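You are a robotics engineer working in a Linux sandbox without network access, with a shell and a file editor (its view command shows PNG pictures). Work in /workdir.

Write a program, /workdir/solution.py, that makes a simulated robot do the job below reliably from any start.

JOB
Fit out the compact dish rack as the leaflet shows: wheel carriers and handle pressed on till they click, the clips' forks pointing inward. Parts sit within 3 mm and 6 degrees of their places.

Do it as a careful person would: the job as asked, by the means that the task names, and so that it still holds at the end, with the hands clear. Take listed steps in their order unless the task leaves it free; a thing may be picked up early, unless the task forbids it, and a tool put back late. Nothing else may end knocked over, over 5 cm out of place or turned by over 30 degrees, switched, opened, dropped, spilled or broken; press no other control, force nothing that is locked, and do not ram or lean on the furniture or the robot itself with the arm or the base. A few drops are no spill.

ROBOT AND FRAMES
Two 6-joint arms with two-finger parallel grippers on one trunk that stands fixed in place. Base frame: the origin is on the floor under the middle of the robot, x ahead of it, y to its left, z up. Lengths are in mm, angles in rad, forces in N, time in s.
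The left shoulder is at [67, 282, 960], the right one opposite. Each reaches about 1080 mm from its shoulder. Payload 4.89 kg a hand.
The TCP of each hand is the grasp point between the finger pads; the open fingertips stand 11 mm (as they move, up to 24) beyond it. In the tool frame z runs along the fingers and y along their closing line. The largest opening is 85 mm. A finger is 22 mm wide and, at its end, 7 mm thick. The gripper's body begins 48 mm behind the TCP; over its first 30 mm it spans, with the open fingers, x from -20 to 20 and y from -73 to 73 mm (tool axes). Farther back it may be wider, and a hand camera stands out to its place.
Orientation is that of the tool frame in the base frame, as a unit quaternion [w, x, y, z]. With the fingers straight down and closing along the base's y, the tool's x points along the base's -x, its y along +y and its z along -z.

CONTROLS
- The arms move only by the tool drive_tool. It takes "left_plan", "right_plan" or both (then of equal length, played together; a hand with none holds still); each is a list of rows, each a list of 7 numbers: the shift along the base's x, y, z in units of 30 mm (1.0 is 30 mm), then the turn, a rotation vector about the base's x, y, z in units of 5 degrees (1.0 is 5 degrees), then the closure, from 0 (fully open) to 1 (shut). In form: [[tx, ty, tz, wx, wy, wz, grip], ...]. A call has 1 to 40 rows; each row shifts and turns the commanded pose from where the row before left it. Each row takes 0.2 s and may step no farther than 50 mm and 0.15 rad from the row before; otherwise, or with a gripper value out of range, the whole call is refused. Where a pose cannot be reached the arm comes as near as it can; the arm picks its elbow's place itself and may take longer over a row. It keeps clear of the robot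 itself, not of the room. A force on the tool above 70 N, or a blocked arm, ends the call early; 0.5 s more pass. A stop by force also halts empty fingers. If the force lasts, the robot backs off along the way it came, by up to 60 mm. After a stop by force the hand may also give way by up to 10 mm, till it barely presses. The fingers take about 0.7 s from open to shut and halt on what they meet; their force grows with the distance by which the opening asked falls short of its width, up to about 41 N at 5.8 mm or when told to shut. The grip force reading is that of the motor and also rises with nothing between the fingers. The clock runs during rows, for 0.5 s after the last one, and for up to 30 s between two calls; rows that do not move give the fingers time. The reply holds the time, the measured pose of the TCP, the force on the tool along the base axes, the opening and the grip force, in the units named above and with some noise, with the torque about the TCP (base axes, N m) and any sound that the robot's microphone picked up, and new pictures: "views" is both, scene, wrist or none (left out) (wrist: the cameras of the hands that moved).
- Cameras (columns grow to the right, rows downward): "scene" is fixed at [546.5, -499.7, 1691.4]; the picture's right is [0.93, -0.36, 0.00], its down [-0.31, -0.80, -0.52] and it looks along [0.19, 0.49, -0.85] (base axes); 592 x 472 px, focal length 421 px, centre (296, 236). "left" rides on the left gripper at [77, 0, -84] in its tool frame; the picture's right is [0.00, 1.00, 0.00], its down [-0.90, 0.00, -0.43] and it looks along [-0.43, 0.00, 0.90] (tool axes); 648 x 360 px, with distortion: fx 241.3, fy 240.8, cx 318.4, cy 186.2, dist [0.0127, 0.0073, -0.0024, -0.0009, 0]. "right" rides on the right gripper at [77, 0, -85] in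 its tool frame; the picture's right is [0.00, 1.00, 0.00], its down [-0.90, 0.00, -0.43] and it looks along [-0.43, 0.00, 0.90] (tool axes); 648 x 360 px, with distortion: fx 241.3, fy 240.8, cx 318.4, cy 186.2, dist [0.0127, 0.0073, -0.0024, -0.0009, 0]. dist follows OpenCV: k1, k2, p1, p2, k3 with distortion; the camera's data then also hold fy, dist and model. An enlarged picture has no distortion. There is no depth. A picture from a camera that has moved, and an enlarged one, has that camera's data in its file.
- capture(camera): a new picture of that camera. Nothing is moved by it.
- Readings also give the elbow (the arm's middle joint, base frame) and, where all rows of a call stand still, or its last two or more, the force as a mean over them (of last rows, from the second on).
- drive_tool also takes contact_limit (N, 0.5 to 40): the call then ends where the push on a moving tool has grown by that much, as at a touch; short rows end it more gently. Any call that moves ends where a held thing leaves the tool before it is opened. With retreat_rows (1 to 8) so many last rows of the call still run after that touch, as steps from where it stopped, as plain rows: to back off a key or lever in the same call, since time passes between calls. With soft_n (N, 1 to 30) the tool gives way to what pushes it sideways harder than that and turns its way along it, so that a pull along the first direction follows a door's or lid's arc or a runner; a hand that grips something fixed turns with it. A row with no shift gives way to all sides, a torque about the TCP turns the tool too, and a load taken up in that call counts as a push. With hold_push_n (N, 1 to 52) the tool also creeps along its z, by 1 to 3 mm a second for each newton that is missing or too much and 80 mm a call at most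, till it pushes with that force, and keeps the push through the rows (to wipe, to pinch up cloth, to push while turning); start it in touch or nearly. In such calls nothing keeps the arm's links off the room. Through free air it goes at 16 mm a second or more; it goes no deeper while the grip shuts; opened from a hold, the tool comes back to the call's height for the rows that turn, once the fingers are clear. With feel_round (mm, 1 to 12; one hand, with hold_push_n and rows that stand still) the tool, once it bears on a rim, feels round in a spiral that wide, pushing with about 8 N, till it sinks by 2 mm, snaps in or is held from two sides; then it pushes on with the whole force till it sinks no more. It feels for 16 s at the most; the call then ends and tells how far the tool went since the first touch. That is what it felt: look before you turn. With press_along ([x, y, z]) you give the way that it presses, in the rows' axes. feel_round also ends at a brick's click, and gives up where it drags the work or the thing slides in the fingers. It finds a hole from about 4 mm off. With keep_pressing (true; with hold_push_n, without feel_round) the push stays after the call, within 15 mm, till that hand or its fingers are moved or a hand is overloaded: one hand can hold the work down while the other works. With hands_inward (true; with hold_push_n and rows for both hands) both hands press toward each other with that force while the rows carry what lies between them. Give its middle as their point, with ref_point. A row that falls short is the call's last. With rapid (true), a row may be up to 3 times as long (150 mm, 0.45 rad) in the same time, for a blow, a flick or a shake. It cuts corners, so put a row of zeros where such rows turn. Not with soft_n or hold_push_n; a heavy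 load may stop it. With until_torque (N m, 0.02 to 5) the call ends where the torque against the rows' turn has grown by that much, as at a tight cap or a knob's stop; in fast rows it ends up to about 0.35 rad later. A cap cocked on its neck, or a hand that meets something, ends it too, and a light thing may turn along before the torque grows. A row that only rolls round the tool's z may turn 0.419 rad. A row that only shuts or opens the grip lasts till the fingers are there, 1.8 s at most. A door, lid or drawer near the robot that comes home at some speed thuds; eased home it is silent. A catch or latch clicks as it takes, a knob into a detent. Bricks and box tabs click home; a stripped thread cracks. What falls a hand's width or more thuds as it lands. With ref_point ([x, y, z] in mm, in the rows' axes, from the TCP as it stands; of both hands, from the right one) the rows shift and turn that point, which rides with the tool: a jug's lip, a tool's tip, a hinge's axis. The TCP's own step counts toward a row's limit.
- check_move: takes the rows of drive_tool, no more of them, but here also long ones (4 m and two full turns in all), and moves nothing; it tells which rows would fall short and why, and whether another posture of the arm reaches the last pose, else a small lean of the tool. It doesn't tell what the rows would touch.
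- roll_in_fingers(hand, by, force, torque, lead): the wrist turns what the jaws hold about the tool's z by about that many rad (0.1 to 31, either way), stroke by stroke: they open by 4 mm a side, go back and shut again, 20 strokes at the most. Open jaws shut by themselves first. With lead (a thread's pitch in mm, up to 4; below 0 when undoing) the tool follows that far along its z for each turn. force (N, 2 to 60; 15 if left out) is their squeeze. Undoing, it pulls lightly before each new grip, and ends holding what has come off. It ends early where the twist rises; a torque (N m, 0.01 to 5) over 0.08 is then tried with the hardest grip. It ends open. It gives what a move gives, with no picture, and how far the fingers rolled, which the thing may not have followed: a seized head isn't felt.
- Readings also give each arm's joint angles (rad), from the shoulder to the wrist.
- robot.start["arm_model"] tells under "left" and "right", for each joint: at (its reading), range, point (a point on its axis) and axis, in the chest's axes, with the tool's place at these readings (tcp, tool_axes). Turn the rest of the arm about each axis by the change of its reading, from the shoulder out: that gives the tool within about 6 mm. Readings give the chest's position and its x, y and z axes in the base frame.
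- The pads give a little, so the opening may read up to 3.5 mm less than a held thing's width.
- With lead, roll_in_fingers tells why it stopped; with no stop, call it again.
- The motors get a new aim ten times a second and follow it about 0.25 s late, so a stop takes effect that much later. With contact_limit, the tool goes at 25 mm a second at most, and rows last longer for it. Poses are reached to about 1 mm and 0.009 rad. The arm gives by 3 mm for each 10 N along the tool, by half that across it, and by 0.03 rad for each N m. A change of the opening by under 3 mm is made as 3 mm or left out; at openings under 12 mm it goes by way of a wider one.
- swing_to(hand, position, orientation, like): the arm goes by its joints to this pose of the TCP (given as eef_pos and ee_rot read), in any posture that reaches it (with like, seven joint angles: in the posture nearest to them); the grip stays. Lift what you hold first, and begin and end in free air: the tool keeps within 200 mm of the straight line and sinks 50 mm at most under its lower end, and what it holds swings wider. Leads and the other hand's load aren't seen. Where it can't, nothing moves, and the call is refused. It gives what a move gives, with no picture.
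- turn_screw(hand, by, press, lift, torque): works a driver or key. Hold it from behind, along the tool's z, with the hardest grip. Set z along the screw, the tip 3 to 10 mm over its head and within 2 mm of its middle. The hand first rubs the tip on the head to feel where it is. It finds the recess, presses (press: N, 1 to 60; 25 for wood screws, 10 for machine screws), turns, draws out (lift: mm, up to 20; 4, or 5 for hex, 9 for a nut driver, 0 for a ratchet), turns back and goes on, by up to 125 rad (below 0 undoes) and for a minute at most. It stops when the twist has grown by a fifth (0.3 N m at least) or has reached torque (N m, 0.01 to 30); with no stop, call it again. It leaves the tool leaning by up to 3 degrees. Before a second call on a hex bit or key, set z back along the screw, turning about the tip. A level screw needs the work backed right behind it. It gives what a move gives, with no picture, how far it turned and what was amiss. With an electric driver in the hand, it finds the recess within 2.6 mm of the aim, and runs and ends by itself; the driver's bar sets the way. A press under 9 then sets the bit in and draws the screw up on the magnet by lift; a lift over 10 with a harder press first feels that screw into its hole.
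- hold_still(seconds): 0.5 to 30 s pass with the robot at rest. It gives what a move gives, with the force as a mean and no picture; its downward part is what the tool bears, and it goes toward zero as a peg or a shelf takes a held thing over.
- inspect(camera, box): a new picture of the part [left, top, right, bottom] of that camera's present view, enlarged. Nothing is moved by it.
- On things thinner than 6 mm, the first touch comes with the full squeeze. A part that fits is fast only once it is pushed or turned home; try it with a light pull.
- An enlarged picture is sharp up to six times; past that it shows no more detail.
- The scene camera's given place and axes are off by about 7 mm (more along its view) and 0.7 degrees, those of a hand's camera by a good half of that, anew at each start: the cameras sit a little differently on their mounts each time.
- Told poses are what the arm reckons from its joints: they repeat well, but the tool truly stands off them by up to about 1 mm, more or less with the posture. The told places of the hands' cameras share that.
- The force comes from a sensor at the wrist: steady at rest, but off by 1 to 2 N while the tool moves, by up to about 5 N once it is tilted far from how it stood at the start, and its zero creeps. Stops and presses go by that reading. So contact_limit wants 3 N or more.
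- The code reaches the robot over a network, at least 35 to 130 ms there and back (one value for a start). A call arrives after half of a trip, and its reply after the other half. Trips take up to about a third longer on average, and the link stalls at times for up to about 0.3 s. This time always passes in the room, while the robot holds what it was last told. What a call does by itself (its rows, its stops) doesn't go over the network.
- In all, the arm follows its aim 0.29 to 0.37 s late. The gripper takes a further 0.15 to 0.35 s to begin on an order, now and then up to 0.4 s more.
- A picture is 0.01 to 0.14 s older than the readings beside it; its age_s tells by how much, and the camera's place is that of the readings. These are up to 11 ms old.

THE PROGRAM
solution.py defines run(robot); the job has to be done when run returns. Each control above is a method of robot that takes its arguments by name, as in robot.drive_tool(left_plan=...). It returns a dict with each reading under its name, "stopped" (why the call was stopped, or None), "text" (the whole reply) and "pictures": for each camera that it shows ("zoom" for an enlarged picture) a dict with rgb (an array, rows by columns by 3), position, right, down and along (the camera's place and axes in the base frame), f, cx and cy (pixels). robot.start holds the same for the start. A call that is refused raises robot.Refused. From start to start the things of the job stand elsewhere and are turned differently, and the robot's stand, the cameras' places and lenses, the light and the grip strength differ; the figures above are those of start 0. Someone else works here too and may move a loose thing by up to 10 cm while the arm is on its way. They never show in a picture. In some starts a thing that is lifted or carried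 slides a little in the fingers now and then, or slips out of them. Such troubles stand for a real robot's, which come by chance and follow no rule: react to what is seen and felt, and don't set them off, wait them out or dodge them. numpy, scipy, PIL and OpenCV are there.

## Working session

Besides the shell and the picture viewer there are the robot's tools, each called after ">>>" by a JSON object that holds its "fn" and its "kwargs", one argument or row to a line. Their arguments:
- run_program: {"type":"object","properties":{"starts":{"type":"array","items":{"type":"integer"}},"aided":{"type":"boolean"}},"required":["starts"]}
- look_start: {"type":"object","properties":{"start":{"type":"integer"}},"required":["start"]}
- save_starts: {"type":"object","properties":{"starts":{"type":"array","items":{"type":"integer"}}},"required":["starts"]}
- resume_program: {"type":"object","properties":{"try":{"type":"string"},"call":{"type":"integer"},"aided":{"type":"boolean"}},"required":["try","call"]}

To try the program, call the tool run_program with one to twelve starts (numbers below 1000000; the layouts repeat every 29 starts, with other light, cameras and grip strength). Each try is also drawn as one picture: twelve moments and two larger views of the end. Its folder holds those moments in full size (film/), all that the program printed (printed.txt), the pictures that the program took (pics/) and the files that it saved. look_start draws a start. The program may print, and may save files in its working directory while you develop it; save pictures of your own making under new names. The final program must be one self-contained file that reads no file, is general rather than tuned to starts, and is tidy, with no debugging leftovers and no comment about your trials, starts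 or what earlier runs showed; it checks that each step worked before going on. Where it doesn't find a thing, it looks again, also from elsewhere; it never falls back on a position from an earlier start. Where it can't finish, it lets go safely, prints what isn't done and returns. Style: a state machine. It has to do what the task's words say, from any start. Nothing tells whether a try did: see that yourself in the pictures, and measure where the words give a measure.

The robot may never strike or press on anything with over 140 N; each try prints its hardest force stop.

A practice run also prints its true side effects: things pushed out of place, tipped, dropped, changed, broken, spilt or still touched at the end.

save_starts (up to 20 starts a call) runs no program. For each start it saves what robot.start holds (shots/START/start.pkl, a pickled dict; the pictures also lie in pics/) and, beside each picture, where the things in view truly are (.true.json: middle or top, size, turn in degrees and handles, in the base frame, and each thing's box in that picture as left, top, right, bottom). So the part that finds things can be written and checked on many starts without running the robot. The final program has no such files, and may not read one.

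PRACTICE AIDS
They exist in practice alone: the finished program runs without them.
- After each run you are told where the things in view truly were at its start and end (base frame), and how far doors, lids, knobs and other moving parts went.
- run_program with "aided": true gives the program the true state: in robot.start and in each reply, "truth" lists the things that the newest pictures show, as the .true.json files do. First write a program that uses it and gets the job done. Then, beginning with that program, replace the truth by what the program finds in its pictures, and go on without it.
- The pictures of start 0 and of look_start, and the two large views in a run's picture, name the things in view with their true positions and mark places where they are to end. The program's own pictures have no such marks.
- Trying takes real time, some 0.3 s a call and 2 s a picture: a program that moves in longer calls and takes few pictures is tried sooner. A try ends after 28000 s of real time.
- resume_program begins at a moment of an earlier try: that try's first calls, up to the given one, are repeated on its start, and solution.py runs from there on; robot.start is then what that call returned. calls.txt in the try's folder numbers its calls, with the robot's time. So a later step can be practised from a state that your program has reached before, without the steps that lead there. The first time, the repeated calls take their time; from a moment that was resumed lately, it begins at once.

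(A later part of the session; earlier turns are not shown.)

```bash
cd /workdir && cat src/i_job.py
```

```text
# ---------------------------------------------------------------- the job

# Where the hands look from: ahead, outward, height, yaw outward and tilt forward.
OUTLOOKS = ((680, 370, 1090, 0, 0), (930, 420, 1090, -90, 15), (880, 100, 1075, 0, 12),
            (690, 60, 1060, 0, 0), (770, 60, 1040, 80, 0))
OUTLOOK_CHANGES = ((0, 0, 0, 0, 0), (-40, 50, 10, -25, 5), (-15, -30, 0, 25, 5))
WIDE_BOX, FINGER_BOX = (81, 0, 567, 270), (130, 144, 518, 360)
# Where a part is let down in turn: along the pads and across them.
PROBES = ((0, 0), (1.7, 0), (-1.7, 0), (0, 1.3), (0, -1.3), (3.4, 0), (-3.4, 0))
HARDEST_PRESS, HOLDER_DEPTH = 52.0, 21.0
MOST_TRIES, MOST_SETBACKS, MOST_RESCUES, MOST_MISHAPS, MOST_MOVES = 4, 3, 10, 16, 80


class Job:
    """Each state is a method that returns the next state. A Mishap leads to recover.

    move is the pick and place under way; held is the pose of its part in the tool frame while the hand has it.
    """

    def __init__(self, robot):
        self.robot, self.scene = robot, Scene()
        self.arms = [Arm(robot, side) for side in ("left", "right")]
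        self.move = self.held = self.seen_goal = None
        self.surveys = self.vain_surveys = self.mishaps = self.moves = self.rescues = self.tries = self.setbacks = 0
        self.idle, self.checked, self.unsure = 0.0, False, False

    def run(self):
        state = self.survey
        while state:
            log("==", state.__name__)  #DEV
            try:
                state = state()
            except (Mishap, self.robot.Refused) as mishap:
                print("Trouble:", mishap)
                trouble(self, mishap)  #DEV
                self.mishaps += 1
                if state == self.finish:
                    break
                state = self.recover if self.mishaps < MOST_MISHAPS + 6 else self.finish
        self.report()

    # ---- moving about

    def travel(self, arm, goal):
        """Takes the hand to the goal with what it holds, after the other hand has made way."""
        for other in self.arms:
            if other is not arm and gap(other.pose, other.parked)[0] > 20:
                self.drive(other, other.parked)
        self.drive(arm, goal)

    def drive(self, arm, goal):
        holding = self.held is not None and arm is self.move.arm
        width = round(arm.width)
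        points = hand_points(width, width)
        if holding:
            points = np.concatenate([points, apply(self.held, self.move.part.kind.points)])
        arm.aim = arm.pose
        wary = {"contact_limit": 10} if holding and self.scene.still_lost() else {}
        stopped = arm.follow(route(arm, Obstacles(self.scene, self.move.part if holding else None), goal, points), **wary)
        if holding and not self.grips():
            self.move.part.pose = arm.pose @ self.held
            raise Mishap("the %s slipped out" % self.move.part.kind.name)
        if stopped or gap(arm.pose, goal)[0] > 5 or gap(arm.pose, goal)[1] > 4:
            raise Mishap("the %s hand didn't get where it should" % arm.side)

    def hover_over(self, tool):
        """A pose above the move's tool pose, and the widest opening that has room there."""
        arm, obstacles = self.move.arm, Obstacles(self.scene, self.move.part)
        for opening, rise in itertools.product((FULL_OPENING, 60.0), (HOVER, HOVER + 25, HOVER + 50)):
            if np.isfinite(hand_costs(arm, obstacles, shifted(tool, (rise - 12) * Z)[None], hand_points(opening, opening), 12)):
                return shifted(tool, rise * Z), opening
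        return shifted(tool, HOVER * Z), self.move.grasp.opening

    def lift(self, height=HOVER, **options):
        arm = self.move.arm
        arm.aim = arm.pose
        rises = [shifted(arm.pose, share * height * Z) for share in (1, 0.75, 0.5, 0.25)]
        if arm.follow([rises[np.argmax(arm.joints_for(rises)[0][:, 2] > 0.1)]], step=20, **options):
            raise Mishap("the %s hand was stopped as it rose" % arm.side)

    def grips(self):
        width = self.move.grasp.width
        return max(width - 5, 0.4 * width) < self.move.arm.width < width + 4

    def lower(self, tool, engage, inside, touch):
        """Lets the held part down onto a seat, probing around it more widely with each try.

        Returns whether the part got in, which is when the hand comes nearer to the tool pose than inside.
        """
        arm, height = self.move.arm, engage + 4
        for offset in (1 + self.tries / 2) * np.array(PROBES) @ unit(tool[:3, :2].T * (1, 1, 0)):
            arm.settle(shifted(tool, offset + height * Z))
            arm.follow([shifted(tool, offset - 2 * Z)], contact_limit=touch)
            log_arm(arm, "probe" if offset.any() else "in", tool)  #DEV
            if arm.height_over(tool) < inside or not self.grips():
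                return self.grips()
            inside, height = min(inside, arm.height_over(tool) - 1.5), max(height, arm.height_over(tool) + 3)
            arm.follow([shifted(arm.aim, (height - arm.height_over(tool)) * Z)])
        return False

    def press(self, tool):
        """Pushes the part on in small steps, firmly if it has to click, and eases off again. Returns whether it is home."""
        arm, kind = self.move.arm, self.move.part.kind
        for _ in range(16):
            home = "snap" in arm.heard if kind.clicks else arm.height_over(tool) < 0.5
            if home or arm.force[2] - self.idle > (HARDEST_PRESS if kind.clicks else 8) or arm.height_over(tool) < -6:
                break
            if arm.follow([shifted(arm.aim, -2.5 * Z)], rest=2):
                break
            log_arm(arm, "pressed", tool)  #DEV
        if arm.force[2] - self.idle > 4:
            arm.follow([arm.pose], step=4)
            log_arm(arm, "eased", tool)  #DEV
        return "snap" in arm.heard if kind.clicks else arm.height_over(tool) < 8

    # ---- looking

    def sweep(self, arm):
        """Pictures of the table from one hand, and at first one of its fingers."""
        views, outward = [], -arm.inward
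        arm.set_opening(FULL_OPENING)
        for x, y, z, yaw, tilt in np.add(OUTLOOKS, OUTLOOK_CHANGES[self.surveys % len(OUTLOOK_CHANGES)]):
            self.travel(arm, arm.drawn_back(frame(turn(Y, -tilt) @ turn(Z, yaw * outward) @ DOWN, (x, 20 + y * outward, z))))
            views.append(arm.snap(WIDE_BOX))
            if len(views) == 1 and self.scene.rack is None:
                arm.finger_view = arm.snap(FINGER_BOX)
        return views

    def calibrate(self, sweeps):
        """Finds the rack, and by it and the fingers how each camera sits on its hand."""
        for arm, views in sweeps.items():
            calibrate(views, arm.finger_view)
        rough = self.scene.find_rack(Survey(sum(sweeps.values(), []), self.scene.table))
        if rough is None:
            raise Mishap("the rack isn't to be seen")
        racks = []
        for arm, views in sweeps.items():
            rack = fit_pose(views, Body(RACK, rough), [], RACK_SPREAD, 8)[0]
            for _ in range(3):
                rack, fit = calibrate(views, arm.finger_view, rack)
            log("calibrated", arm.side, rack[:3, 3], fit.support, (inverse(arm.told_mount) @ views[0].mount)[:3, 3])  #DEV
            arm.mount = views[0].mount
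            racks.append(rack)
        rack = np.mean(racks, axis=0)
        self.scene.rack = frame(turn(Z, np.degrees(np.arctan2(rack[1, 0], rack[0, 0]))), rack[:3, 3])
        self.scene.table = rack[2, 3]

    def look_at(self, pose):
        """A picture of the move's part at this pose, and the other things around there."""
        part = self.move.part
        return self.move.arm.look_at(apply(pose, part.kind.corners), 25), self.scene.bodies(part, near=pose[:3, 3])

    def measure_hold(self):
        """Finds how the part sits in the fingers."""
        kind, tool = self.move.part.kind, self.move.arm.pose
        view, scenery = self.look_at(tool @ self.held)
        pose, fit = fit_held(view, kind, tool @ self.held, scenery)
        show(view, Body(kind.solids, tool @ self.held), pose, fit, scenery)  #DEV
        if fit.support > 0.4:
            self.held = inverse(tool) @ pose
        if self.move.seat is not None and (fit.support < 0.3 or gap(inverse(self.held), self.move.grasp.tool)[0] > 20):
            raise Mishap("the %s has slid too far in the fingers" % kind.name)

    def measure_seat(self):
        """Finds where the move's goal is as this hand sees it. The basket has few cross edges, so all of it is looked at."""
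        _, part, arm, _, goal, _ = self.move
        kind, host = part.kind, self.scene.host_of(part.kind)
        if kind.host is None:
            view, rivals = arm.look_at(apply(goal, kind.corners), 45), 1
        else:
            view, rivals = arm.look_at(apply(host.pose, kind.host.corners), 15), 5
        scenery = [body for body in self.scene.bodies(part, near=goal[:3, 3]) if body.solids is not host.solids]
        scenery.append(Body(kind.solids, view.tool @ self.held))
        pose, fit = fit_pose([view], host, scenery, NEAR_SPREAD, 4, rivals)
        show(view, host, pose, fit, scenery)  #DEV
        if fit.support < 0.42:
            raise Mishap("the seat of the %s isn't where it should be" % kind.name)
        self.seen_goal = pose @ inverse(host.pose) @ goal

    # ---- states

    def survey(self):
        """Looks over the table with both hands, from other places each time until a part has been fitted."""
        try:
            sweeps = {arm: self.sweep(arm) for arm in self.arms}
        finally:
            self.surveys += 1
        if self.scene.rack is None:
            self.calibrate(sweeps)
        for views in sweeps.values():
            self.scene.align(views)
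        self.scene.take_stock(Survey(sum(sweeps.values(), []), self.scene.table))
        log_stock(self.scene)  #DEV
        self.checked, self.unsure = True, False
        return self.choose

    def choose(self):
        """Plans the next move for the leaflet's first unfinished step."""
        self.move = None
        kind = next((kind for kind in LEAFLET_ORDER if self.scene.empty_seats(kind)), None)
        if self.unsure or (kind is None and not self.checked):
            return self.survey
        if kind is None:
            return self.finish
        if self.mishaps >= MOST_MISHAPS or self.moves >= MOST_MOVES:
            return self.finish
        if self.scene.still_lost() and self.vain_surveys < len(OUTLOOK_CHANGES) - 1:
            self.vain_surveys += 1
            return self.survey
        self.move = next(filter(None, options(self.scene, self.arms, kind, self.rescues < MOST_RESCUES)), None)
        if self.move is None:
            self.vain_surveys += 1
            return self.survey if self.vain_surveys <= len(OUTLOOK_CHANGES) else self.finish
        self.moves, self.tries, self.setbacks, self.checked = self.moves + 1, 0, 0, False
        log_move(self.move)  #DEV
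        return self.approach

    def approach(self):
        """Measures the part from just above it."""
        _, part, arm, grasp, _, _ = self.move
        expected = part.pose
        hover, opening = self.hover_over(expected @ grasp.tool)
        arm.set_opening(opening)
        self.travel(arm, hover)
        view, scenery = self.look_at(expected)
        fit = self.scene.locate([view], part, scenery)
        show(view, Body(part.kind.solids, expected), part.pose, fit, scenery)  #DEV
        if fit.support < 0.45:
            raise Mishap("the %s isn't where it was seen" % part.kind.name)
        if max(gap(part.pose, expected)) > 4:
            return self.choose
        return self.grasp if grasp.width else self.tip if grasp.opening else self.drag

    def grasp(self):
        """Takes the part. Where the fingertips come close to the table, they find its top by touch."""
        _, part, arm, grasp, _, _ = self.move
        tool = part.pose @ grasp.tool
        clearance = apply(tool, hand_points(grasp.width, grasp.opening))[:, 2].min() - self.scene.table
        arm.set_opening(grasp.opening)
        arm.settle(shifted(tool, arm.height_over(tool) * Z))
        arm.follow([tool], contact_limit=6)
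        log_arm(arm, "down", tool)  #DEV
        if arm.height_over(tool) > 3.5:
            raise Mishap("the fingers met something above the " + part.kind.name)
        if clearance < 4 and not part.propped:
            arm.follow([shifted(tool, -(clearance + 5) * Z)], step=1.2, contact_limit=3)
            log_arm(arm, "table", tool)  #DEV
            arm.follow([shifted(arm.aim, (0.7 + fingertip(grasp.width) - fingertip(grasp.opening)) * Z)])
        arm.set_opening(0)
        log_arm(arm, "shut", tool)  #DEV
        if not self.grips():
            raise Mishap("the fingers missed the " + part.kind.name)
        self.held, part.seat = inverse(arm.pose) @ part.pose, None
        if not grasp.fits:
            self.rescues, self.unsure = self.rescues + 1, True
        if part in self.scene.strays():
            return self.extract
        self.lift()
        return self.carry

    def extract(self):
        """Lifts a part out of the rack, gently, since it may be hooked into the wires."""
        _, part, arm, _, _, _ = self.move
        arm.aim = arm.pose
        arm.follow([shifted(arm.pose, way_up(self.scene, self.move))], contact_limit=4)
        rise = apply(self.scene.rack, corners_of(RACK))[:, 2].max() - apply(part.pose, part.kind.corners)[:, 2].min()
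        try:
            self.lift(max(rise, HOVER), contact_limit=5)
        except Mishap:
            self.let_go()
            raise
        return self.carry

    def drag(self):
        """Slides a part under the shut fingertips to where it can be grasped."""
        _, part, arm, grasp, goal, _ = self.move
        tool = part.pose @ grasp.tool
        arm.set_opening(0)
        arm.settle(shifted(tool, arm.height_over(tool) * Z))
        arm.follow([shifted(tool, -4 * Z)], contact_limit=4)
        log_arm(arm, "touch", tool)  #DEV
        if abs(arm.height_over(tool)) > 3.5:
            raise Mishap("the fingertips didn't find the top of the " + part.kind.name)
        shift = (goal[:3, 3] - part.pose[:3, 3]) * (1, 1, 0)
        arm.follow([shifted(arm.aim, shift)], step=8, hold_push_n=5, press_along=[0, 0, -1])
        log_arm(arm, "dragged", shifted(tool, shift))  #DEV
        self.lift()
        self.move, self.surveys = None, 0
        return self.survey

    def tip(self):
        """Pushes a part over onto its side with the open fingers."""
        _, part, arm, grasp, goal, _ = self.move
        tool = part.pose @ grasp.tool
        arm.set_opening(grasp.opening)
        arm.settle(shifted(tool, arm.height_over(tool) * Z))
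        if arm.follow([tool, shifted(tool, (goal[:3, 3] - part.pose[:3, 3]) * (1, 1, 0))], contact_limit=5):
            raise Mishap("the %s doesn't tip over" % part.kind.name)
        log_arm(arm, "tipped", tool)  #DEV
        self.lift()
        self.move, self.surveys = None, 0
        return self.survey

    def carry(self):
        """Takes the part to just above its goal and checks how it sits in the fingers."""
        _, part, arm, _, goal, seat = self.move
        kind, before = part.kind, self.held
        height = kind.engage + GAP if seat is not None else HOLDER_DEPTH + GAP
        self.travel(arm, shifted(goal, height * Z) @ inverse(self.held))
        self.measure_hold()
        if kind.offset(self.held, before) > 10 and self.tries < MOST_TRIES - 1:
            self.tries += 1
            return self.carry
        return self.set_down if seat is None else self.insert

    def set_down(self):
        """Puts the part on the table, or back into what it stood in."""
        _, part, arm, _, goal, _ = self.move
        tool = goal @ inverse(self.held)
        if part.propped and goal is part.pose:
            if not self.lower(tool, HOLDER_DEPTH, HOLDER_DEPTH / 2, 4):
                raise Mishap("the %s doesn't go back where it was" % part.kind.name)
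            return self.release
        arm.settle(shifted(tool, arm.height_over(tool) * Z))
        arm.follow([shifted(tool, -6 * Z)], contact_limit=4)
        log_arm(arm, "set", tool)  #DEV
        if arm.height_over(tool) > 7:
            rows, columns = cells_of(apply(goal, part.kind.points))
            self.scene.strangers[:, rows, columns] = arm.height_over(tool)
            raise Mishap("something is in the way of setting down the " + part.kind.name)
        part.pose, part.propped = part.kind.settled(arm.pose @ self.held, self.scene.table), False
        return self.release

    def insert(self):
        """Puts the part onto its seat and presses it home."""
        _, part, arm, _, goal, seat = self.move
        kind, self.idle = part.kind, arm.force[2]
        self.measure_seat()
        tool = self.seen_goal @ inverse(self.held)
        arm.heard.clear()
        if self.lower(tool, kind.engage, kind.engage - max(6, kind.engage / 5), kind.touch):
            part.pose, part.propped, part.seat = goal, False, seat
            return self.release if self.press(tool) else self.push
        self.tries += 1
        if self.tries >= MOST_TRIES:
            raise Mishap("the %s doesn't go onto its seat" % kind.name)
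        return self.carry

    def push(self):
        """Pushes a part that sticks on its seat home with the shut fingertips. Pulling it off would lift the rack."""
        _, part, arm, grasp, _, _ = self.move
        self.held = None
        arm.set_opening(grasp.opening)
        self.lift()
        arm.set_opening(0)
        tool = fingertips_on(apply(self.seen_goal, part.kind.corners[:, 2].max() * Z), arm.pose[:3, :3])
        arm.settle(shifted(tool, arm.height_over(tool) * Z))
        arm.follow([tool], contact_limit=part.kind.touch)
        log_arm(arm, "pushed", tool)  #DEV
        part.stuck = not self.press(tool)
        self.lift()
        return self.verify

    def release(self):
        _, _, arm, grasp, _, seat = self.move
        self.held = None
        arm.set_opening(grasp.opening)
        self.lift()
        return self.choose if seat is None else self.verify

    def verify(self):
        """Looks whether the part sits on its seat. In doubt, a survey decides."""
        _, part, arm, _, _, _ = self.move
        if np.isfinite(hand_costs(arm, Obstacles(self.scene), arm.pose[None], hand_points(FULL_OPENING, FULL_OPENING), 0)):
            arm.set_opening(FULL_OPENING)
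        view, scenery = self.look_at(self.seen_goal)
        pose, fit = fit_pose([view], Body(part.kind.solids, self.seen_goal), scenery, FITTED_SPREAD, 8, 3)
        show(view, Body(part.kind.solids, self.seen_goal), pose, fit, scenery)  #DEV
        self.move, self.surveys, self.vain_surveys = None, 0, 0
        if fit.support < 0.62 or part.kind.offset(pose, self.seen_goal) > 1.5 * OFF_SEAT:
            raise Mishap("the %s doesn't seem to sit right" % part.kind.name)
        return self.choose

    def recover(self):
        """Sets down what the hand still holds; otherwise looks at everything anew. The pose that failed is shunned."""
        if self.move is None:
            return self.survey
        _, part, arm, grasp, goal, _ = self.move
        self.setbacks, self.unsure = self.setbacks + 1, True
        if self.held is None:
            arm.snags.append(part.pose @ grasp.tool)
        elif self.grips() and grasp.fits and self.setbacks <= MOST_SETBACKS:
            arm.snags.append(goal @ grasp.tool)
            as_held = self.move._replace(grasp=grasp._replace(tool=inverse(self.held)))
            self.move, self.tries = way_out(self.scene, self.arms, as_held), 0
            self.lift(GAP)
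            return self.carry
        self.let_go()
        try:
            self.lift()
        finally:
            self.move = None
        return self.survey

    def let_go(self):
        """Opens the hand, after lowering what it holds until that rests on something."""
        _, part, arm, grasp, _, _ = self.move
        if self.held is not None and self.grips():
            drop = apply(arm.pose @ self.held, part.kind.corners)[:, 2].min() - self.scene.table
            arm.aim = arm.pose
            arm.follow([shifted(arm.pose, -(drop + 3) * Z)], contact_limit=4)
            part.pose, part.propped = arm.pose @ self.held, True
        self.held = None
        arm.set_opening(max(grasp.opening, arm.opening))

    def finish(self):
        if self.move is not None:
            self.let_go()
        for arm in self.arms:
            self.drive(arm, arm.parked)

    def report(self):
        undone = ["%d x %s" % (len(self.scene.empty_seats(kind)), kind.name) for kind in LEAFLET_ORDER if self.scene.empty_seats(kind)]
        undone += ["a %s that isn't pressed home" % part.kind.name for part in self.scene.parts if part.stuck]
        print("Not done: " + ", ".join(undone) if undone else "The rack is fitted out.")


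def run(robot):
    Job(robot).run()
```

```bash
cd /workdir && cat src/d_view.py; cat t28.py; cat st.py; cat devtail.py
```

```text
# ---------------------------------------------------------------- fitting outlines to pictures

# Rough warmth and lightness of each surface: they tell which way an edge runs.
TINTS = {"table": (0.65, 0.0), "wood": (0.42, 0.7), "white": (0.08, 1.05), "wire": (0.02, 0.55),
         "steel": (0.05, 0.4), "grey": (0.0, 0.25), "dark": (0.0, -0.55), "black": (0.05, -1.6),
         "blue": (-1.2, -0.4), "pale": (0.1, 0.85), "hole": (0.2, 0.0), "slot": (-1.2, -1.6)}


def warmth_of(rgb):
    return (rgb[..., 0] - rgb[..., 2]) / rgb.mean(axis=-1)


def light_of(rgb):
    return np.log(rgb.mean(axis=-1))


class View:
    """A picture without distortion, and the pose of the camera that took it."""

    def __init__(self, picture, told_mount, mount, width):
        axes = np.array([picture["right"], picture["down"], picture["along"]], float).T
        self.tool = frame(Rotation.from_matrix(axes).as_matrix(), picture["position"]) @ inverse(told_mount)
        self.mount, self.finger_solids = mount, finger_shape(width)
        self.focal = float(picture["f"])
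        self.centre = np.array([picture["cx"], picture["cy"]], float) - 0.5
        self.rgb = cv2.GaussianBlur(np.array(picture["rgb"][..., :3], np.float32), (0, 0), 0.7) + 5.0
        self.size = np.array(self.rgb.shape[1::-1])

    @property
    def pose(self):
        return self.tool @ self.mount

    @property
    def fingers(self):
        return Body(self.finger_solids, self.tool)

    @property
    def eye(self):
        return self.pose[:3, 3]

    def masks(self):
        """How much each pixel looks like each kind of surface, from 0 to 255, judged against the table's colour."""
        red, green, blue = np.moveaxis(np.log(self.rgb), -1, 0)
        warm, leafy, light = red - blue, green - (red + blue) / 2, (red + green + blue) / 3
        brown = warm > max(0.5, np.quantile(warm, 0.97) - 0.22)
        warm = warm - (np.median(warm[brown]) if brown.mean() > 0.02 else 0.75)
        light = light - np.median(light[brown] if brown.mean() > 0.02 else light)
        plain = ramp(warm, -0.3, -0.45) * ramp(warm, -1.15, -0.95)
        bluish = ramp(warm, -0.9, -1.15) * ramp(leafy, 0.15, 0.05)
        table = ramp(warm - 0.3 * np.maximum(light - 0.3, 0), -0.36, -0.22)
        masks = {"table": table, "timber": ramp(warm, -0.5, -0.38), "blue": bluish, "steel": 1 - bluish, "wire": plain,
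                 "wood": ramp(warm, -0.52, -0.42) * ramp(warm, -0.08, -0.18) * ramp(light, 0.0, 0.3),
                 "white": plain * ramp(light, 0.35, 0.7), "grey": plain * ramp(light, 1.05, 0.75),
                 "dark": plain * ramp(light, 0.7, 0.3), "pale": ramp(warm, -0.2, -0.35) * ramp(light, -0.2, 0.1), "hole": ramp(light, 1.0, 0.5), "slot": ramp(light, -0.6, -1.1),
                 "seen": np.ones_like(table)}
        clear = ~self.silhouette([self.fingers], 4.0)
        return {name: (255 * mask * clear).astype(np.uint8) for name, mask in masks.items()}

    def project(self, points):
        q = (np.asarray(points, float) - self.eye) @ self.pose[:3, :3]
        depth = np.maximum(q[..., 2], 1.0)
        return self.focal * q[..., :2] / depth[..., None] + self.centre, depth

    def rays(self, pixels):
        return unit(np.column_stack([(pixels - self.centre) / self.focal, np.ones(len(pixels))]) @ self.pose[:3, :3].T)

    def holds(self, pixels, border=0):
        return np.all((pixels >= border) & (pixels <= self.size - 1 - border), axis=-1)

    def colours(self, pixels):
        return cv2.remap(self.rgb, pixels.astype(np.float32), None, cv2.INTER_LINEAR, borderMode=cv2.BORDER_REPLICATE)

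    def silhouette(self, bodies, grow=0.0):
        """Mask of the pixels that the bodies, grown by so many mm, cover."""
        mask = np.zeros(self.size[::-1], np.uint8)
        for body in bodies:
            for solid in body.solids:
                pixels, depth = self.project(apply(body.pose, solid.corners))
                if depth.min() > 5:
                    hull = cv2.convexHull(np.clip(pixels, -9000, 9000).round().astype(np.int32))
                    cv2.fillConvexPoly(mask, hull, 1)
                    width = int(2 * (solid.radius + grow) * self.focal / depth.mean())
                    cv2.polylines(mask, [hull], True, 1, min(max(width, 1), 200))
        return mask > 0


def outline(view, body, scenery):
    """Visible points on the outlines of a body's solids: place, outward normal, expected contrast."""
    found = [np.zeros((0, 7))]
    for index, solid in enumerate(body.solids):
        corners = apply(body.pose, solid.corners)
        pixels, depth = view.project(corners)
        if not solid.traced or depth.min() < 15:
            continue
        hull = cv2.convexHull(pixels.astype(np.float32), returnPoints=False).ravel()
        ends = np.roll(hull, -1)
        spacing = np.clip(2.5 * view.focal / depth.mean(), 4.0, 8.0)
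        marks = np.r_[0, np.cumsum(np.linalg.norm(pixels[ends] - pixels[hull], axis=1))]
        stations = np.arange(spacing / 2, marks[-1], max(spacing, marks[-1] / 600))
        if len(corners) == 8:
            short = (np.diff(marks) > 3) & (np.diff(marks) < 3 * spacing)
            stations = np.r_[stations, (marks[:-1] + np.outer((0.35, 0.5, 0.65), np.diff(marks)))[:, short].ravel()]
        edge = np.searchsorted(marks, stations) - 1
        along = corners[ends[edge]] - corners[hull[edge]]
        points = corners[hull[edge]] + along * ((stations - marks[edge]) / np.diff(marks)[edge])[:, None]
        normals = unit(np.cross(along, points - view.eye))
        found.append(np.column_stack([points + solid.radius * normals, normals, np.full(len(edge), index)]))
    found = np.concatenate(found)
    found = found[view.holds(view.project(found[:, :3])[0], 4)]
    points, normals, owner = found[:, :3], found[:, 3:6], found[:, 6].astype(int)
    distance = np.linalg.norm(points - view.eye, axis=1)
    step = np.maximum(0.7, 1.2 * distance / view.focal)[:, None]
    inner, inner_owner = first_hit(body, view.eye, unit(points - 0.3 * normals - view.eye))
    seen = (inner_owner == owner) | (inner > distance - 0.5)
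    behind, backdrop = np.full(len(points), np.inf), np.tile(TINTS["table"], (len(points), 1))
    outer_rays = unit(points + step * normals - view.eye)
    for other in [body, *scenery]:
        hit, which = first_hit(other, view.eye, outer_rays)
        nearer = hit < behind
        behind[nearer] = hit[nearer]
        backdrop[nearer] = np.array([TINTS[s.tint] for s in other.solids])[which[nearer]]
    contrast = backdrop - np.array([TINTS[s.tint] for s in body.solids])[owner]
    contrast *= np.abs(contrast) > (0.2, 0.6)
    seen &= contrast.any(axis=1) & (behind > distance - 2.5)
    return points[seen], normals[seen], contrast[seen]


def edge_strengths(view, points, normals, contrast, span):
    """Edges of the expected sense across each outline point, pixel by pixel up to span either way."""
    pixels = view.project(points)[0]
    across = unit(view.project(points + 0.1 * normals)[0] - pixels)
    line = pixels[:, None] + np.arange(-span - 2, span + 3)[:, None] * across[:, None]
    sideways = (across[:, ::-1] * (1, -1))[:, None]
    rgb = np.mean([view.colours(line + offset * sideways) for offset in (-1.5, 0, 1.5)], axis=0)
    warmth, light = warmth_of(rgb), light_of(rgb)
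    warmer = (warmth[:, 4:] - warmth[:, :-4]) * np.sign(contrast[:, :1]) / np.sqrt(np.abs(contrast[:, :1]) + 1e-6)
    lighter = (light[:, 4:] - light[:, :-4]) * np.sign(contrast[:, 1:])
    agrees = np.maximum(ramp(warmer, 0.02, 0.2), ramp(lighter, 0.05, 0.45))
    slope = np.linalg.norm(rgb[:, 3:-1] - rgb[:, 1:-3], axis=2)
    peak = np.zeros(slope.shape, bool)
    peak[:, 1:-1] = (slope[:, 1:-1] >= slope[:, 2:]) & (slope[:, 1:-1] > slope[:, :-2])
    before, after = np.roll(slope, 1, axis=1), np.roll(slope, -1, axis=1)
    places = np.arange(-span, span + 1) + np.clip((before - after) / np.minimum(2 * (before - 2 * slope + after), -1e-6), -0.5, 0.5)
    sharpness = slope / rgb[:, 2:-2].mean(axis=2)
    return across, places, peak * agrees * ramp(sharpness, 0.03, 0.12) * (0.6 + 0.4 * slope / slope.max(axis=1, keepdims=True).clip(1e-6))


def best_guesses(strengths, slopes, count):
    """Searches widely for a few unlike sets of values whose shifts of the outline meet the most edges."""
    random = np.random.default_rng(0)
    sample = random.permutation(len(slopes))[:700]
    strengths, slopes = strengths[sample], slopes[sample]
    span, size = strengths.shape[1] // 2, slopes.shape[1]
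    guesses = np.zeros((1, size))
    for scatter, kept in ((1.4, 30), (0.4, 30), (0.13, count)):
        blur = max(1.0, 0.22 * scatter * np.linalg.norm(slopes, axis=1).mean())
        bell = np.exp(-0.5 * ((np.arange(2 * span + 1)[:, None] - np.arange(2 * span + 1)) / blur) ** 2)
        near = np.minimum(strengths @ bell, 1.0)
        guesses = np.concatenate([guesses, guesses[np.arange(1500) % len(guesses)] + scatter * random.normal(size=(1500, size))])
        shifts = guesses @ slopes.T
        at = np.clip(np.rint(shifts).astype(int) + span, 0, 2 * span)
        merit = near[np.arange(len(slopes)), at].mean(axis=1) - 0.003 * (guesses ** 2).sum(axis=1)
        left, best = np.argsort(-merit)[:300], []
        while len(left) and len(best) < kept:
            best.append(left[0])
            left = left[np.abs(shifts[left] - shifts[left[0]]).max(axis=1) > 3.0 * (count > 1)]
        guesses = guesses[best]
    return guesses


Term = namedtuple("Term", "view solids pose_of scenery")
Edges = namedtuple("Edges", "places strengths slopes noise")


class Fit(namedtuple("Fit", "values support count")):
    """Support is the share of the count of outline points that have an edge on them."""

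    def lead_over(self, other):
        """By how much more outline is borne out than in the other fit, as a share."""
        return ((self.support - 0.5) * self.count - (other.support - 0.5) * other.count) / max(other.count, 1)


def edges_near(terms, values, spread, reach):
    """The edges within so many mm of the outline points, and how those points move with the values."""
    traces = []
    for view, solids, pose_of, scenery in terms:
        points, normals, contrast = outline(view, Body(solids, pose_of(values)), scenery)
        if len(points):
            traces.append((view, pose_of, points, normals, contrast, view.focal / view.project(points)[1]))
    if not traces:
        return None
    scale = np.concatenate([trace[-1] for trace in traces])
    span = int(np.clip(reach * np.quantile(scale, 0.8) + 3, 4, 110))
    rows = []
    for view, pose_of, points, normals, contrast, _ in traces:
        across, places, strengths = edge_strengths(view, points, normals, contrast, span)
        local = apply(inverse(pose_of(values)), points)
        moved = np.array([view.project(apply(pose_of(values + nudge), local))[0] for nudge in [0, *np.diag(1e-3 * spread)]])
        rows.append((places, strengths, 1e3 * ((moved[1:] - moved[0]) * across).sum(axis=2).T))
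    return Edges(*map(np.concatenate, zip(*rows)), 0.7 + 0.25 * scale)


def pulled(edges, values, spread, step, slacks):
    """The fit after the outline has been drawn onto the nearest edges, beginning with this step."""
    if edges is None:
        return Fit(values, 0.0, 0)
    places, strengths, slopes, noise = edges
    index = np.arange(len(noise))
    for slack in slacks:
        merit = strengths / (1 + ((places - (slopes @ step)[:, None]) / (slack * noise)[:, None]) ** 2) ** 2
        best = merit.argmax(axis=1)
        weight = merit[index, best] / noise ** 2 / 4
        normal = slopes.T @ (slopes * weight[:, None]) + np.eye(len(spread))
        step = np.linalg.solve(normal, slopes.T @ (weight * places[index, best]) - values / spread)
    on_edge = np.abs(places[index, best] - slopes @ step) < 1.3 * noise
    return Fit(values + step * spread, float(np.mean(on_edge * ramp(strengths[index, best], 0.05, 0.3))), len(noise))


def fit_outlines(terms, spread, search=0.0, rivals=1):
    """Finds the values that best lay each term's solids, at pose_of(values), on its picture's edges.

    The values are expected within spread of zero; the outline may start up to search mm off.
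    So many rival guesses are followed up.
    """
    spread = np.asarray(spread, float)
    zero, loose, tight = 0 * spread, (2.5, 1.7, 1.2, 1.0), (1.2, 1.0, 1.0)
    edges = edges_near(terms, zero, spread, search) if search else None
    fits = []
    for guess in [zero] if edges is None else best_guesses(edges.strengths, edges.slopes, rivals):
        fit = pulled(edges, zero, spread, guess, loose if rivals == 1 else tight)
        for reach, slacks in ((3.0, loose if rivals == 1 else tight), (1.5, tight)):
            fit = pulled(edges_near(terms, fit.values, spread, reach), fit.values, spread, zero, slacks)
        fits.append(fit)
    return max(fits, key=lambda fit: fit.lead_over(fits[0]) - 0.003 * np.sum((fit.values / spread) ** 2))


def fit_pose(views, body, scenery, spread, search=0.0, rivals=1, axes=np.eye(3), centre=None):
    """Refines a body's pose; spread holds its likely shifts and turns along the given axes."""
    centre = middle_of(body) if centre is None else centre
    views = [v for v in views if len(views) == 1 or v.holds(v.project(centre)[0], -v.size[1] / 2)]

    def pose_of(values):
        return twist(np.r_[axes @ values[:3], axes @ values[3:]], centre) @ body.pose

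    fit = fit_outlines([Term(v, body.solids, pose_of, [v.fingers, *scenery]) for v in views], spread, search, rivals)
    return pose_of(fit.values), fit


def fit_far_off(views, body, scenery, spread, **options):
    """Like fit_pose, for a body that may be far from where it is thought to be."""
    pose, _ = fit_pose(views, body, scenery, spread, 22, 5, **options)
    return fit_pose(views, Body(body.solids, pose), scenery, np.divide(spread, 3), 6, 3, **options)


def mark_evidence(views, body, marks, scenery):
    """How much the views speak for these dark lines on a body; negative where its surface is plain there."""
    evidence = 0.0
    for view, (middle, along, across) in itertools.product(views, marks):
        grid = apply(body.pose, middle + np.linspace(-1, 1, 5)[:, None, None] * along + np.linspace(-1, 1, 11)[:, None] * across)
        pixels, ways = view.project(grid)[0], (grid - view.eye).reshape(-1, 3)
        hits = np.min([first_hit(other, view.eye, unit(ways))[0] for other in (body, view.fingers, *scenery)], axis=0)
        area = cv2.contourArea(pixels[[0, 0, -1, -1], [0, -1, -1, 0]].astype(np.float32))
        width = area / max(np.linalg.norm(pixels[0, 5] - pixels[-1, 5]), 1.0)
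        if view.holds(pixels).all() and width > 5 and np.all(hits > np.linalg.norm(ways, axis=1) - 1):
            light = light_of(view.colours(pixels)).mean(axis=0)
            evidence += np.clip(min(light[:3].max(), light[-3:].max()) - light[2:-2].min(), 0, 0.4) - 0.12
    return evidence


def likeness(views, body, scenery, discount=0.0):
    """The share of a body's visible pixels that have its tints. Those that also suit what lies behind it are discounted."""
    shares = [np.zeros(1)]
    for view in views:
        rows, columns = np.nonzero(view.silhouette([body]) & (view.masks["seen"] > 0))
        stride = len(rows) // 400 + 1
        rows, columns = rows[::stride], columns[::stride]
        rays = view.rays(np.column_stack([columns, rows]))

        def suits(other, which):
            return np.array([view.masks[solid.tint][rows, columns] for solid in other.solids])[which, np.arange(len(rows))] / 255

        distance, which = first_hit(body, view.eye, rays)
        behind, backdrop = np.full(len(rows), np.inf), view.masks["table"][rows, columns] / 255
        for other in scenery:
            hit, part = first_hit(other, view.eye, rays)
            behind, backdrop = np.minimum(hit, behind), np.where(hit < behind, suits(other, part), backdrop)
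        shares.append((suits(body, which) * (1 - discount * backdrop))[distance < behind])
    return np.concatenate(shares).mean()


def calibrate(views, finger_view, rack=None):
    """Corrects the camera's mount in views from one hand, by its fingers and by the rack; returns the rack's pose."""
    def rack_at(values):
        return twist(values[6:], rack[:3, 3]) @ rack

    def term(view, solids, pose_of, scenery):
        return Term(view, solids, lambda values: view.pose @ inverse(view.pose @ twist(values[:6])) @ pose_of(values), scenery)

    terms = [term(finger_view, finger_view.finger_solids, lambda values: finger_view.tool, [])]
    if rack is None:
        fit = fit_outlines(terms, [4, 4, 8, 0.001, 0.001, 0.007], 18)
    else:
        fit = fit_outlines(3 * terms + [term(view, RACK, rack_at, [view.fingers]) for view in views],
                           [2, 2, 3, 0.008, 0.008, 0.006, 3, 3, 2, 0.002, 0.002, 0.01])
    for view in (finger_view, *views):
        view.mount = view.mount @ twist(fit.values[:6])
    return None if rack is None else rack_at(fit.values), fit
from st import *
import resource
import st
if "-v" in sys.argv: sys.argv.remove("-v"); st.log=lambda *a: a[0]=="  odd" and print(*a)
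for a in sys.argv[1:]:
    run,call=a.split(':'); call=int(call)
    S=sorted(int(f[-6:-3]) for f in glob.glob(f'runs/{run}/state*.gz')); prev=max([s for s in S if s<call] or [call])
    j=state(run,prev); V=survey(run,call); t=time.time()
    if prev==call: j.scene.parts=[]; j.scene.holder=None
    sc=j.scene; sc.take_stock(Survey(V,sc.table))
    print(a,'%.0fs'%(time.time()-t),resource.getrusage(0).ru_maxrss//1000,'MB',{k.name: sc.missing(k) for k in LEAFLET_ORDER if sc.missing(k)}, ' '.join('%s.r%d%s(%d,%d)%.2f' % (p.kind.name[:4], p.kind.rest_of(p.pose), '^' * p.propped, *p.pose[:2, 3], p.score) for p in sc.loose()))
"""load dev states"""
import gzip,pickle,sys,time,glob,numpy as np
src=''.join(open(f).read() for f in sorted(glob.glob('/workdir/src/*.py')))
open('/tmp/allsrc.py','w').write(src)
log=show=log_move=log_arm=log_stock=lambda *a:None
exec(compile(src,'/tmp/allsrc.py','exec'))
from PIL import Image
np.set_printoptions(precision=2,suppress=True,linewidth=200,legacy='1.25')
class FakeRobot:
    def __init__(s,n): s.start=pickle.load(open(f'/workdir/shots/{n}/start.pkl','rb'))
def state(run,call):
    n=int(run.split('start')[1]); d=pickle.load(gzip.open(f'/workdir/runs/{run}/state{call:03d}.gz'))
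    j=Job(FakeRobot(n%29 if n>19 else n)); sc=j.scene
    sc.rack,sc.table,sc.holder,sc.top,sc.strangers=d['rack'],d['table'],d['holder'],d['top'],d['strangers'].astype(np.float32)
    for k,p,pr,seat in d['parts']:
        sc.parts.append(Part(LEAFLET_ORDER[k],p,pr)); sc.parts[-1].seat=seat
    for a,m in zip(j.arms,d['mounts']): a.mount=m
    return j
def setpose(a,T):
    q=Rotation.from_matrix(T[:3,:3]).as_quat(); a.reply={**a.reply,a.side+'_ee_rot':np.roll(q,1),a.side+'_eef_pos':T[:3,3]}; a.aim=T
SOL={k.name:k.solids for k in LEAFLET_ORDER}; SOL['rack']=RACK; SOL['holder']=HOLDER
def look(run,n):
    pic,tool,mount,width,name,pose0,pose,sc=pickle.load(open(f'/workdir/runs/{run}/look{n:03d}.pkl','rb'))
    v=View(pic,np.eye(4),mount,width); v.tool=tool
    return v,SOL[name],pose0,pose,[Body(SOL[n],p) for n,p in sc]
def survey(run,call):
    V=[]
    for pic,tool,mount,width in pickle.load(open(f'/workdir/runs/{run}/survey{call:03d}.pkl','rb')):
        v=View(pic,np.eye(4),mount,width); v.tool=tool; V.append(v)
    return V
def draw(view,bodies,scenery=(),scale=1,gain=1.5,edges=None):
    im=(255*(np.clip(view.rgb-5,0,255)/255)**(1/gain)).astype(np.uint8)
    im=cv2.resize(im,None,fx=scale,fy=scale,interpolation=cv2.INTER_CUBIC)
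    for b in bodies:
        p,n,c=outline(view,b,[view.fingers]+[s for s in scenery if s is not b])
        if not len(p): continue
        px=view.project(p)[0]
        col=np.tile((255,0,0),(len(p),1))
        if edges:
            _,pl,st=edge_strengths(view,p,n,c,8); sc=view.focal/view.project(p)[1]
            ok=((np.abs(pl)<1.3*(.7+.25*sc)[:,None])&(st>.15)).any(1); col[ok]=(0,255,0)
        for q,k in zip((px+.5)*scale-.5,col): cv2.circle(im,tuple(np.round(q).astype(int)),0 if scale<2 else 1,tuple(int(v) for v in k),-1)
    return im
def tile(ims,cols,out='/tmp/s.png'):
    h=max(i.shape[0] for i in ims); w=max(i.shape[1] for i in ims)
    W=np.zeros((h*((len(ims)+cols-1)//cols),w*cols,3),np.uint8)
    for j,i in enumerate(ims):
        if i.ndim==2: i=np.dstack([i]*3)
        W[h*(j//cols):h*(j//cols)+i.shape[0],w*(j%cols):w*(j%cols)+i.shape[1]]=i
    Image.fromarray(W).save(out)


import pickle, time, traceback
from PIL import Image
np.set_printoptions(precision=2, suppress=True, linewidth=200, legacy='1.25')
LOG = None; SHOWN = []; CALLS = [0]; JOB = [None]
def log(*a):
    global LOG
    if LOG is None: LOG = open('log.txt', 'w')
    print('[%d]' % CALLS[0], *a, file=LOG, flush=True)
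    if a[0] == '==' and a[1] in ('choose', 'survey') and JOB[0]: dump(JOB[0])
def dump(j):
    sc = j.scene
    if sc.rack is None: return
    d = dict(rack=sc.rack, table=sc.table, holder=sc.holder, top=sc.top, strangers=np.array(sc.strangers, np.float16), parts=[(LEAFLET_ORDER.index(p.kind), p.pose, p.propped, p.seat) for p in sc.parts],
             mounts=[a.mount for a in j.arms], told=[a.told_mount for a in j.arms], opening=[a.opening for a in j.arms])
    import gzip
    pickle.dump(d, gzip.open('state%03d.gz' % CALLS[0], 'wb', 1))
def log_move(m):
    k = m.part.kind; d = lambda P: 'r%d(%d,%d)' % (k.rest_of(P), P[0, 3], P[1, 3])
    log('MOVE', k.name, m.arm.side, d(m.part.pose), '>', d(m.goal) if m.seat is None else 'S%d' % m.seat, 'w%d' % m.grasp.width,
        'tilt %d/%d' % (round(tilt_of(m.part.pose @ m.grasp.tool)), round(tilt_of(m.goal @ m.grasp.tool))), 'cost %.1f' % m.cost)
def log_stock(sc):
    log('stock', {k.name: sc.missing(k) for k in LEAFLET_ORDER if sc.missing(k)}, ' '.join('%s.r%d%s(%d,%d)%.2f' % (p.kind.name[:4], p.kind.rest_of(p.pose), '^' * p.propped, *p.pose[:2, 3], p.score) for p in sc.loose()))
def log_arm(a, tag, T):
    r = a.reply
    log('   ', tag, 'off', a.pose[:3, 3] - T[:3, 3], '%.1fdeg' % gap(a.pose, T)[1], 'F', a.force, 'M', np.array(r[a.side + '_moment']), 'w', a.width, 'contact' if 'as was asked' in str(r['stopped']) else (r['stopped'] or '')[:140], r.get('heard', ''))
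def show(view, body, pose, fit, scenery):
    name = {id(k.solids): k.name for k in LEAFLET_ORDER}.get(id(body.solids), 'rack')
    log('    look#%d' % len(SHOWN), name, 'shift', middle_of(Body(body.solids, pose)) - middle_of(body), 'rot', np.degrees(rotation_between(body.pose, pose)), 'support %.2f n %d' % (fit.support, fit.count))
    im = (255 * (np.clip(view.rgb - 5, 0, 255) / 255) ** (1 / 1.4)).astype(np.uint8)
    p = outline(view, Body(body.solids, pose), [view.fingers, *scenery])[0]
    for q in view.project(p)[0]: cv2.circle(im, tuple(int(v) for v in np.round(q)), 1, (255, 0, 0), -1)
    Image.fromarray(im).save('look%03d.jpg' % len(SHOWN), quality=85)
    SHOWN.append(1)
    pickle.dump((view.pic, view.tool, view.mount, view.width, name, body.pose, pose, [({id(k.solids): k.name for k in LEAFLET_ORDER}.get(id(b.solids), 'rack' if b.solids is RACK else 'holder'), b.pose) for b in scenery]), open('look%03d.pkl' % (len(SHOWN) - 1), 'wb'))
_init = View.__init__
def _vinit(self, picture, told_mount, mount, width):
    _init(self, picture, told_mount, mount, width); self.pic, self.width = dict(picture), width
View.__init__ = _vinit
_S = Survey.__init__
def _sinit(self, views, table):
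    _S(self, views, table)
    pickle.dump([(v.pic, v.tool, v.mount, v.width) for v in views], open('survey%03d.pkl' % CALLS[0], 'wb'))
Survey.__init__ = _sinit
class Rec:
    def __init__(s, robot): s._r = robot; s.start = robot.start; s.Refused = robot.Refused
    def __getattr__(s, n):
        f = getattr(s._r, n)
        def g(**kw):
            CALLS[0] += 1
            r = f(**kw)
            if r.get('heard') or 'force on the tool' in str(r.get('stopped')) and 'as was asked' not in str(r.get('stopped')): log('    HEARD', r.get('heard'), str(r.get('stopped'))[:150])
            if r.get('time', 0) > LIMIT: raise SystemError('dev time limit')
            if 'truth' in r: TRUTH[CALLS[0]] = r['truth']
            return r
        return g
RESUME = None; LIMIT = 2600; TRUTH = {}
def trouble(j, m):
    log('TROUBLE', m)
    r = j.arms[0].robot.capture(camera='scene')
    Image.fromarray(np.array(r['pictures']['scene']['rgb'])[..., :3]).save('trouble%03d.jpg' % CALLS[0], quality=90)
def run(robot):
    t0 = time.time()
    j = JOB[0] = Job(Rec(robot)) if RESUME is None else RESUME(Rec(robot))
    try: j.run()
    finally: pickle.dump(TRUTH, open('truth.pkl', 'wb')); log('real time', round(time.time() - t0), 'cpu', round(time.process_time()), 'robot time', j.arms[0].reply['time'], j.arms[1].reply['time'])
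```

```bash
cd /workdir && ls runs/025_start27/ | grep -E "survey|state" | tr '\n' ' '; grep -E "stock|TROUBLE" runs/025_start27/log.txt | cut -c1-400; ls shots; cat t61.py
```

```text
state024.gz state049.gz state065.gz state089.gz state109.gz state135.gz state152.gz state172.gz state199.gz state217.gz state235.gz state258.gz state271.gz state293.gz state315.gz state337.gz state357.gz state378.gz state386.gz state408.gz state432.gz state450.gz state471.gz state490.gz state512.gz state530.gz state550.gz state559.gz state582.gz state599.gz state621.gz state640.gz state664.gz state686.gz survey024.pkl survey293.pkl survey315.pkl survey337.pkl survey378.pkl survey408.pkl survey582.pkl survey686.pkl [24] stock {'tine row': 1} divi.r0^(934,-152)0.84 divi.r0^(929,-192)0.78 divi.r0^(924,-231)0.77 whee.r0(855,-169)0.72 hand.r4(702,366)0.72 whee.r1(829,-199)0.71 whee.r1(719,-169)0.69 tine.r0(853,416)0.68 tine.r0(903,414)0.68 bask.r0(938,-314)0.65 tine.r0(747,408)0.65 whee.r1(624,-30)0.64 tine.r0(807,406)0.63 clip.r0(731,-339)0.58 clip.r0(1026,-91)0.58
[268] TROUBLE the tine row slipped out
[293] stock {'tine row': 1} divi.r0^(935,-152)0.83 divi.r0^(930,-192)0.78 tine.r0(905,417)0.77 divi.r0^(924,-230)0.73 hand.r4(703,366)0.72 bask.r0(938,-314)0.67 clip.r0(732,-339)0.54 clip.r0(1026,-91)0.53
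[315] stock {'tine row': 1} divi.r0^(934,-151)0.89 divi.r0^(924,-230)0.79 divi.r0^(930,-191)0.78 hand.r1(702,366)0.75 tine.r0(905,417)0.75 bask.r0(938,-314)0.67 clip.r0(732,-339)0.59 clip.r0(1026,-91)0.53
[337] stock {} tine.r0(905,417)0.80 divi.r0^(935,-152)0.78 divi.r0^(925,-231)0.77 hand.r1(702,366)0.76 divi.r0^(931,-192)0.75 bask.r0(938,-314)0.69 clip.r0(732,-339)0.56 clip.r0(1026,-91)0.50 tine.r0(1102,481)0.45
[378] stock {} divi.r0^(935,-152)0.83 divi.r0^(930,-192)0.78 divi.r0^(925,-231)0.76 hand.r1(702,366)0.70 bask.r0(939,-314)0.68 clip.r0(732,-339)0.55 clip.r0(1026,-91)0.52 tine.r0(1102,482)0.46
[408] stock {} divi.r0^(934,-152)0.82 divi.r0^(930,-192)0.76 divi.r0^(924,-231)0.75 tine.r0(937,484)0.74 hand.r4(703,366)0.71 bask.r0(938,-314)0.67 clip.r0(732,-339)0.53 clip.r0(1026,-91)0.52
[582] stock {} hand.r4(703,366)0.70 clip.r0(1002,-195)0.50
[686] stock {} 
0
1
10
11
12
13
14
15
16
17
18
19
2
3
4
5
6
7
8
9
from st import *
run,call=sys.argv[1],int(sys.argv[2]); P=np.array(eval(sys.argv[3]),float)
V=survey(run,call); ims=[]
for k,v in enumerate(V):
    px,d=v.project(P)
    if v.holds(px,-30):
        im=draw(v,[]); cv2.circle(im,tuple(int(x) for x in px),6,(255,0,0),1); cv2.putText(im,str(k),(5,20),0,.7,(255,255,0),2); ims.append(im)
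tile(ims,2)
```

>>> {"fn": "save_starts", "kwargs": {
  "starts": [20,21,22,23,24,25,26,27,28]
}}

```text
shots/20: start.pkl, pics/000_scene.true.json, pics/000_right.true.json, pics/000_left.true.json
shots/21: start.pkl, pics/000_scene.true.json, pics/000_right.true.json, pics/000_left.true.json
shots/22: start.pkl, pics/000_scene.true.json, pics/000_right.true.json, pics/000_left.true.json
shots/23: start.pkl, pics/000_scene.true.json, pics/000_right.true.json, pics/000_left.true.json
shots/24: start.pkl, pics/000_scene.true.json, pics/000_right.true.json, pics/000_left.true.json
shots/25: start.pkl, pics/000_scene.true.json, pics/000_right.true.json, pics/000_left.true.json
shots/26: start.pkl, pics/000_scene.true.json, pics/000_right.true.json, pics/000_left.true.json
shots/27: start.pkl, pics/000_scene.true.json, pics/000_right.true.json, pics/000_left.true.json
shots/28: start.pkl, pics/000_scene.true.json, pics/000_right.true.json, pics/000_left.true.json
```

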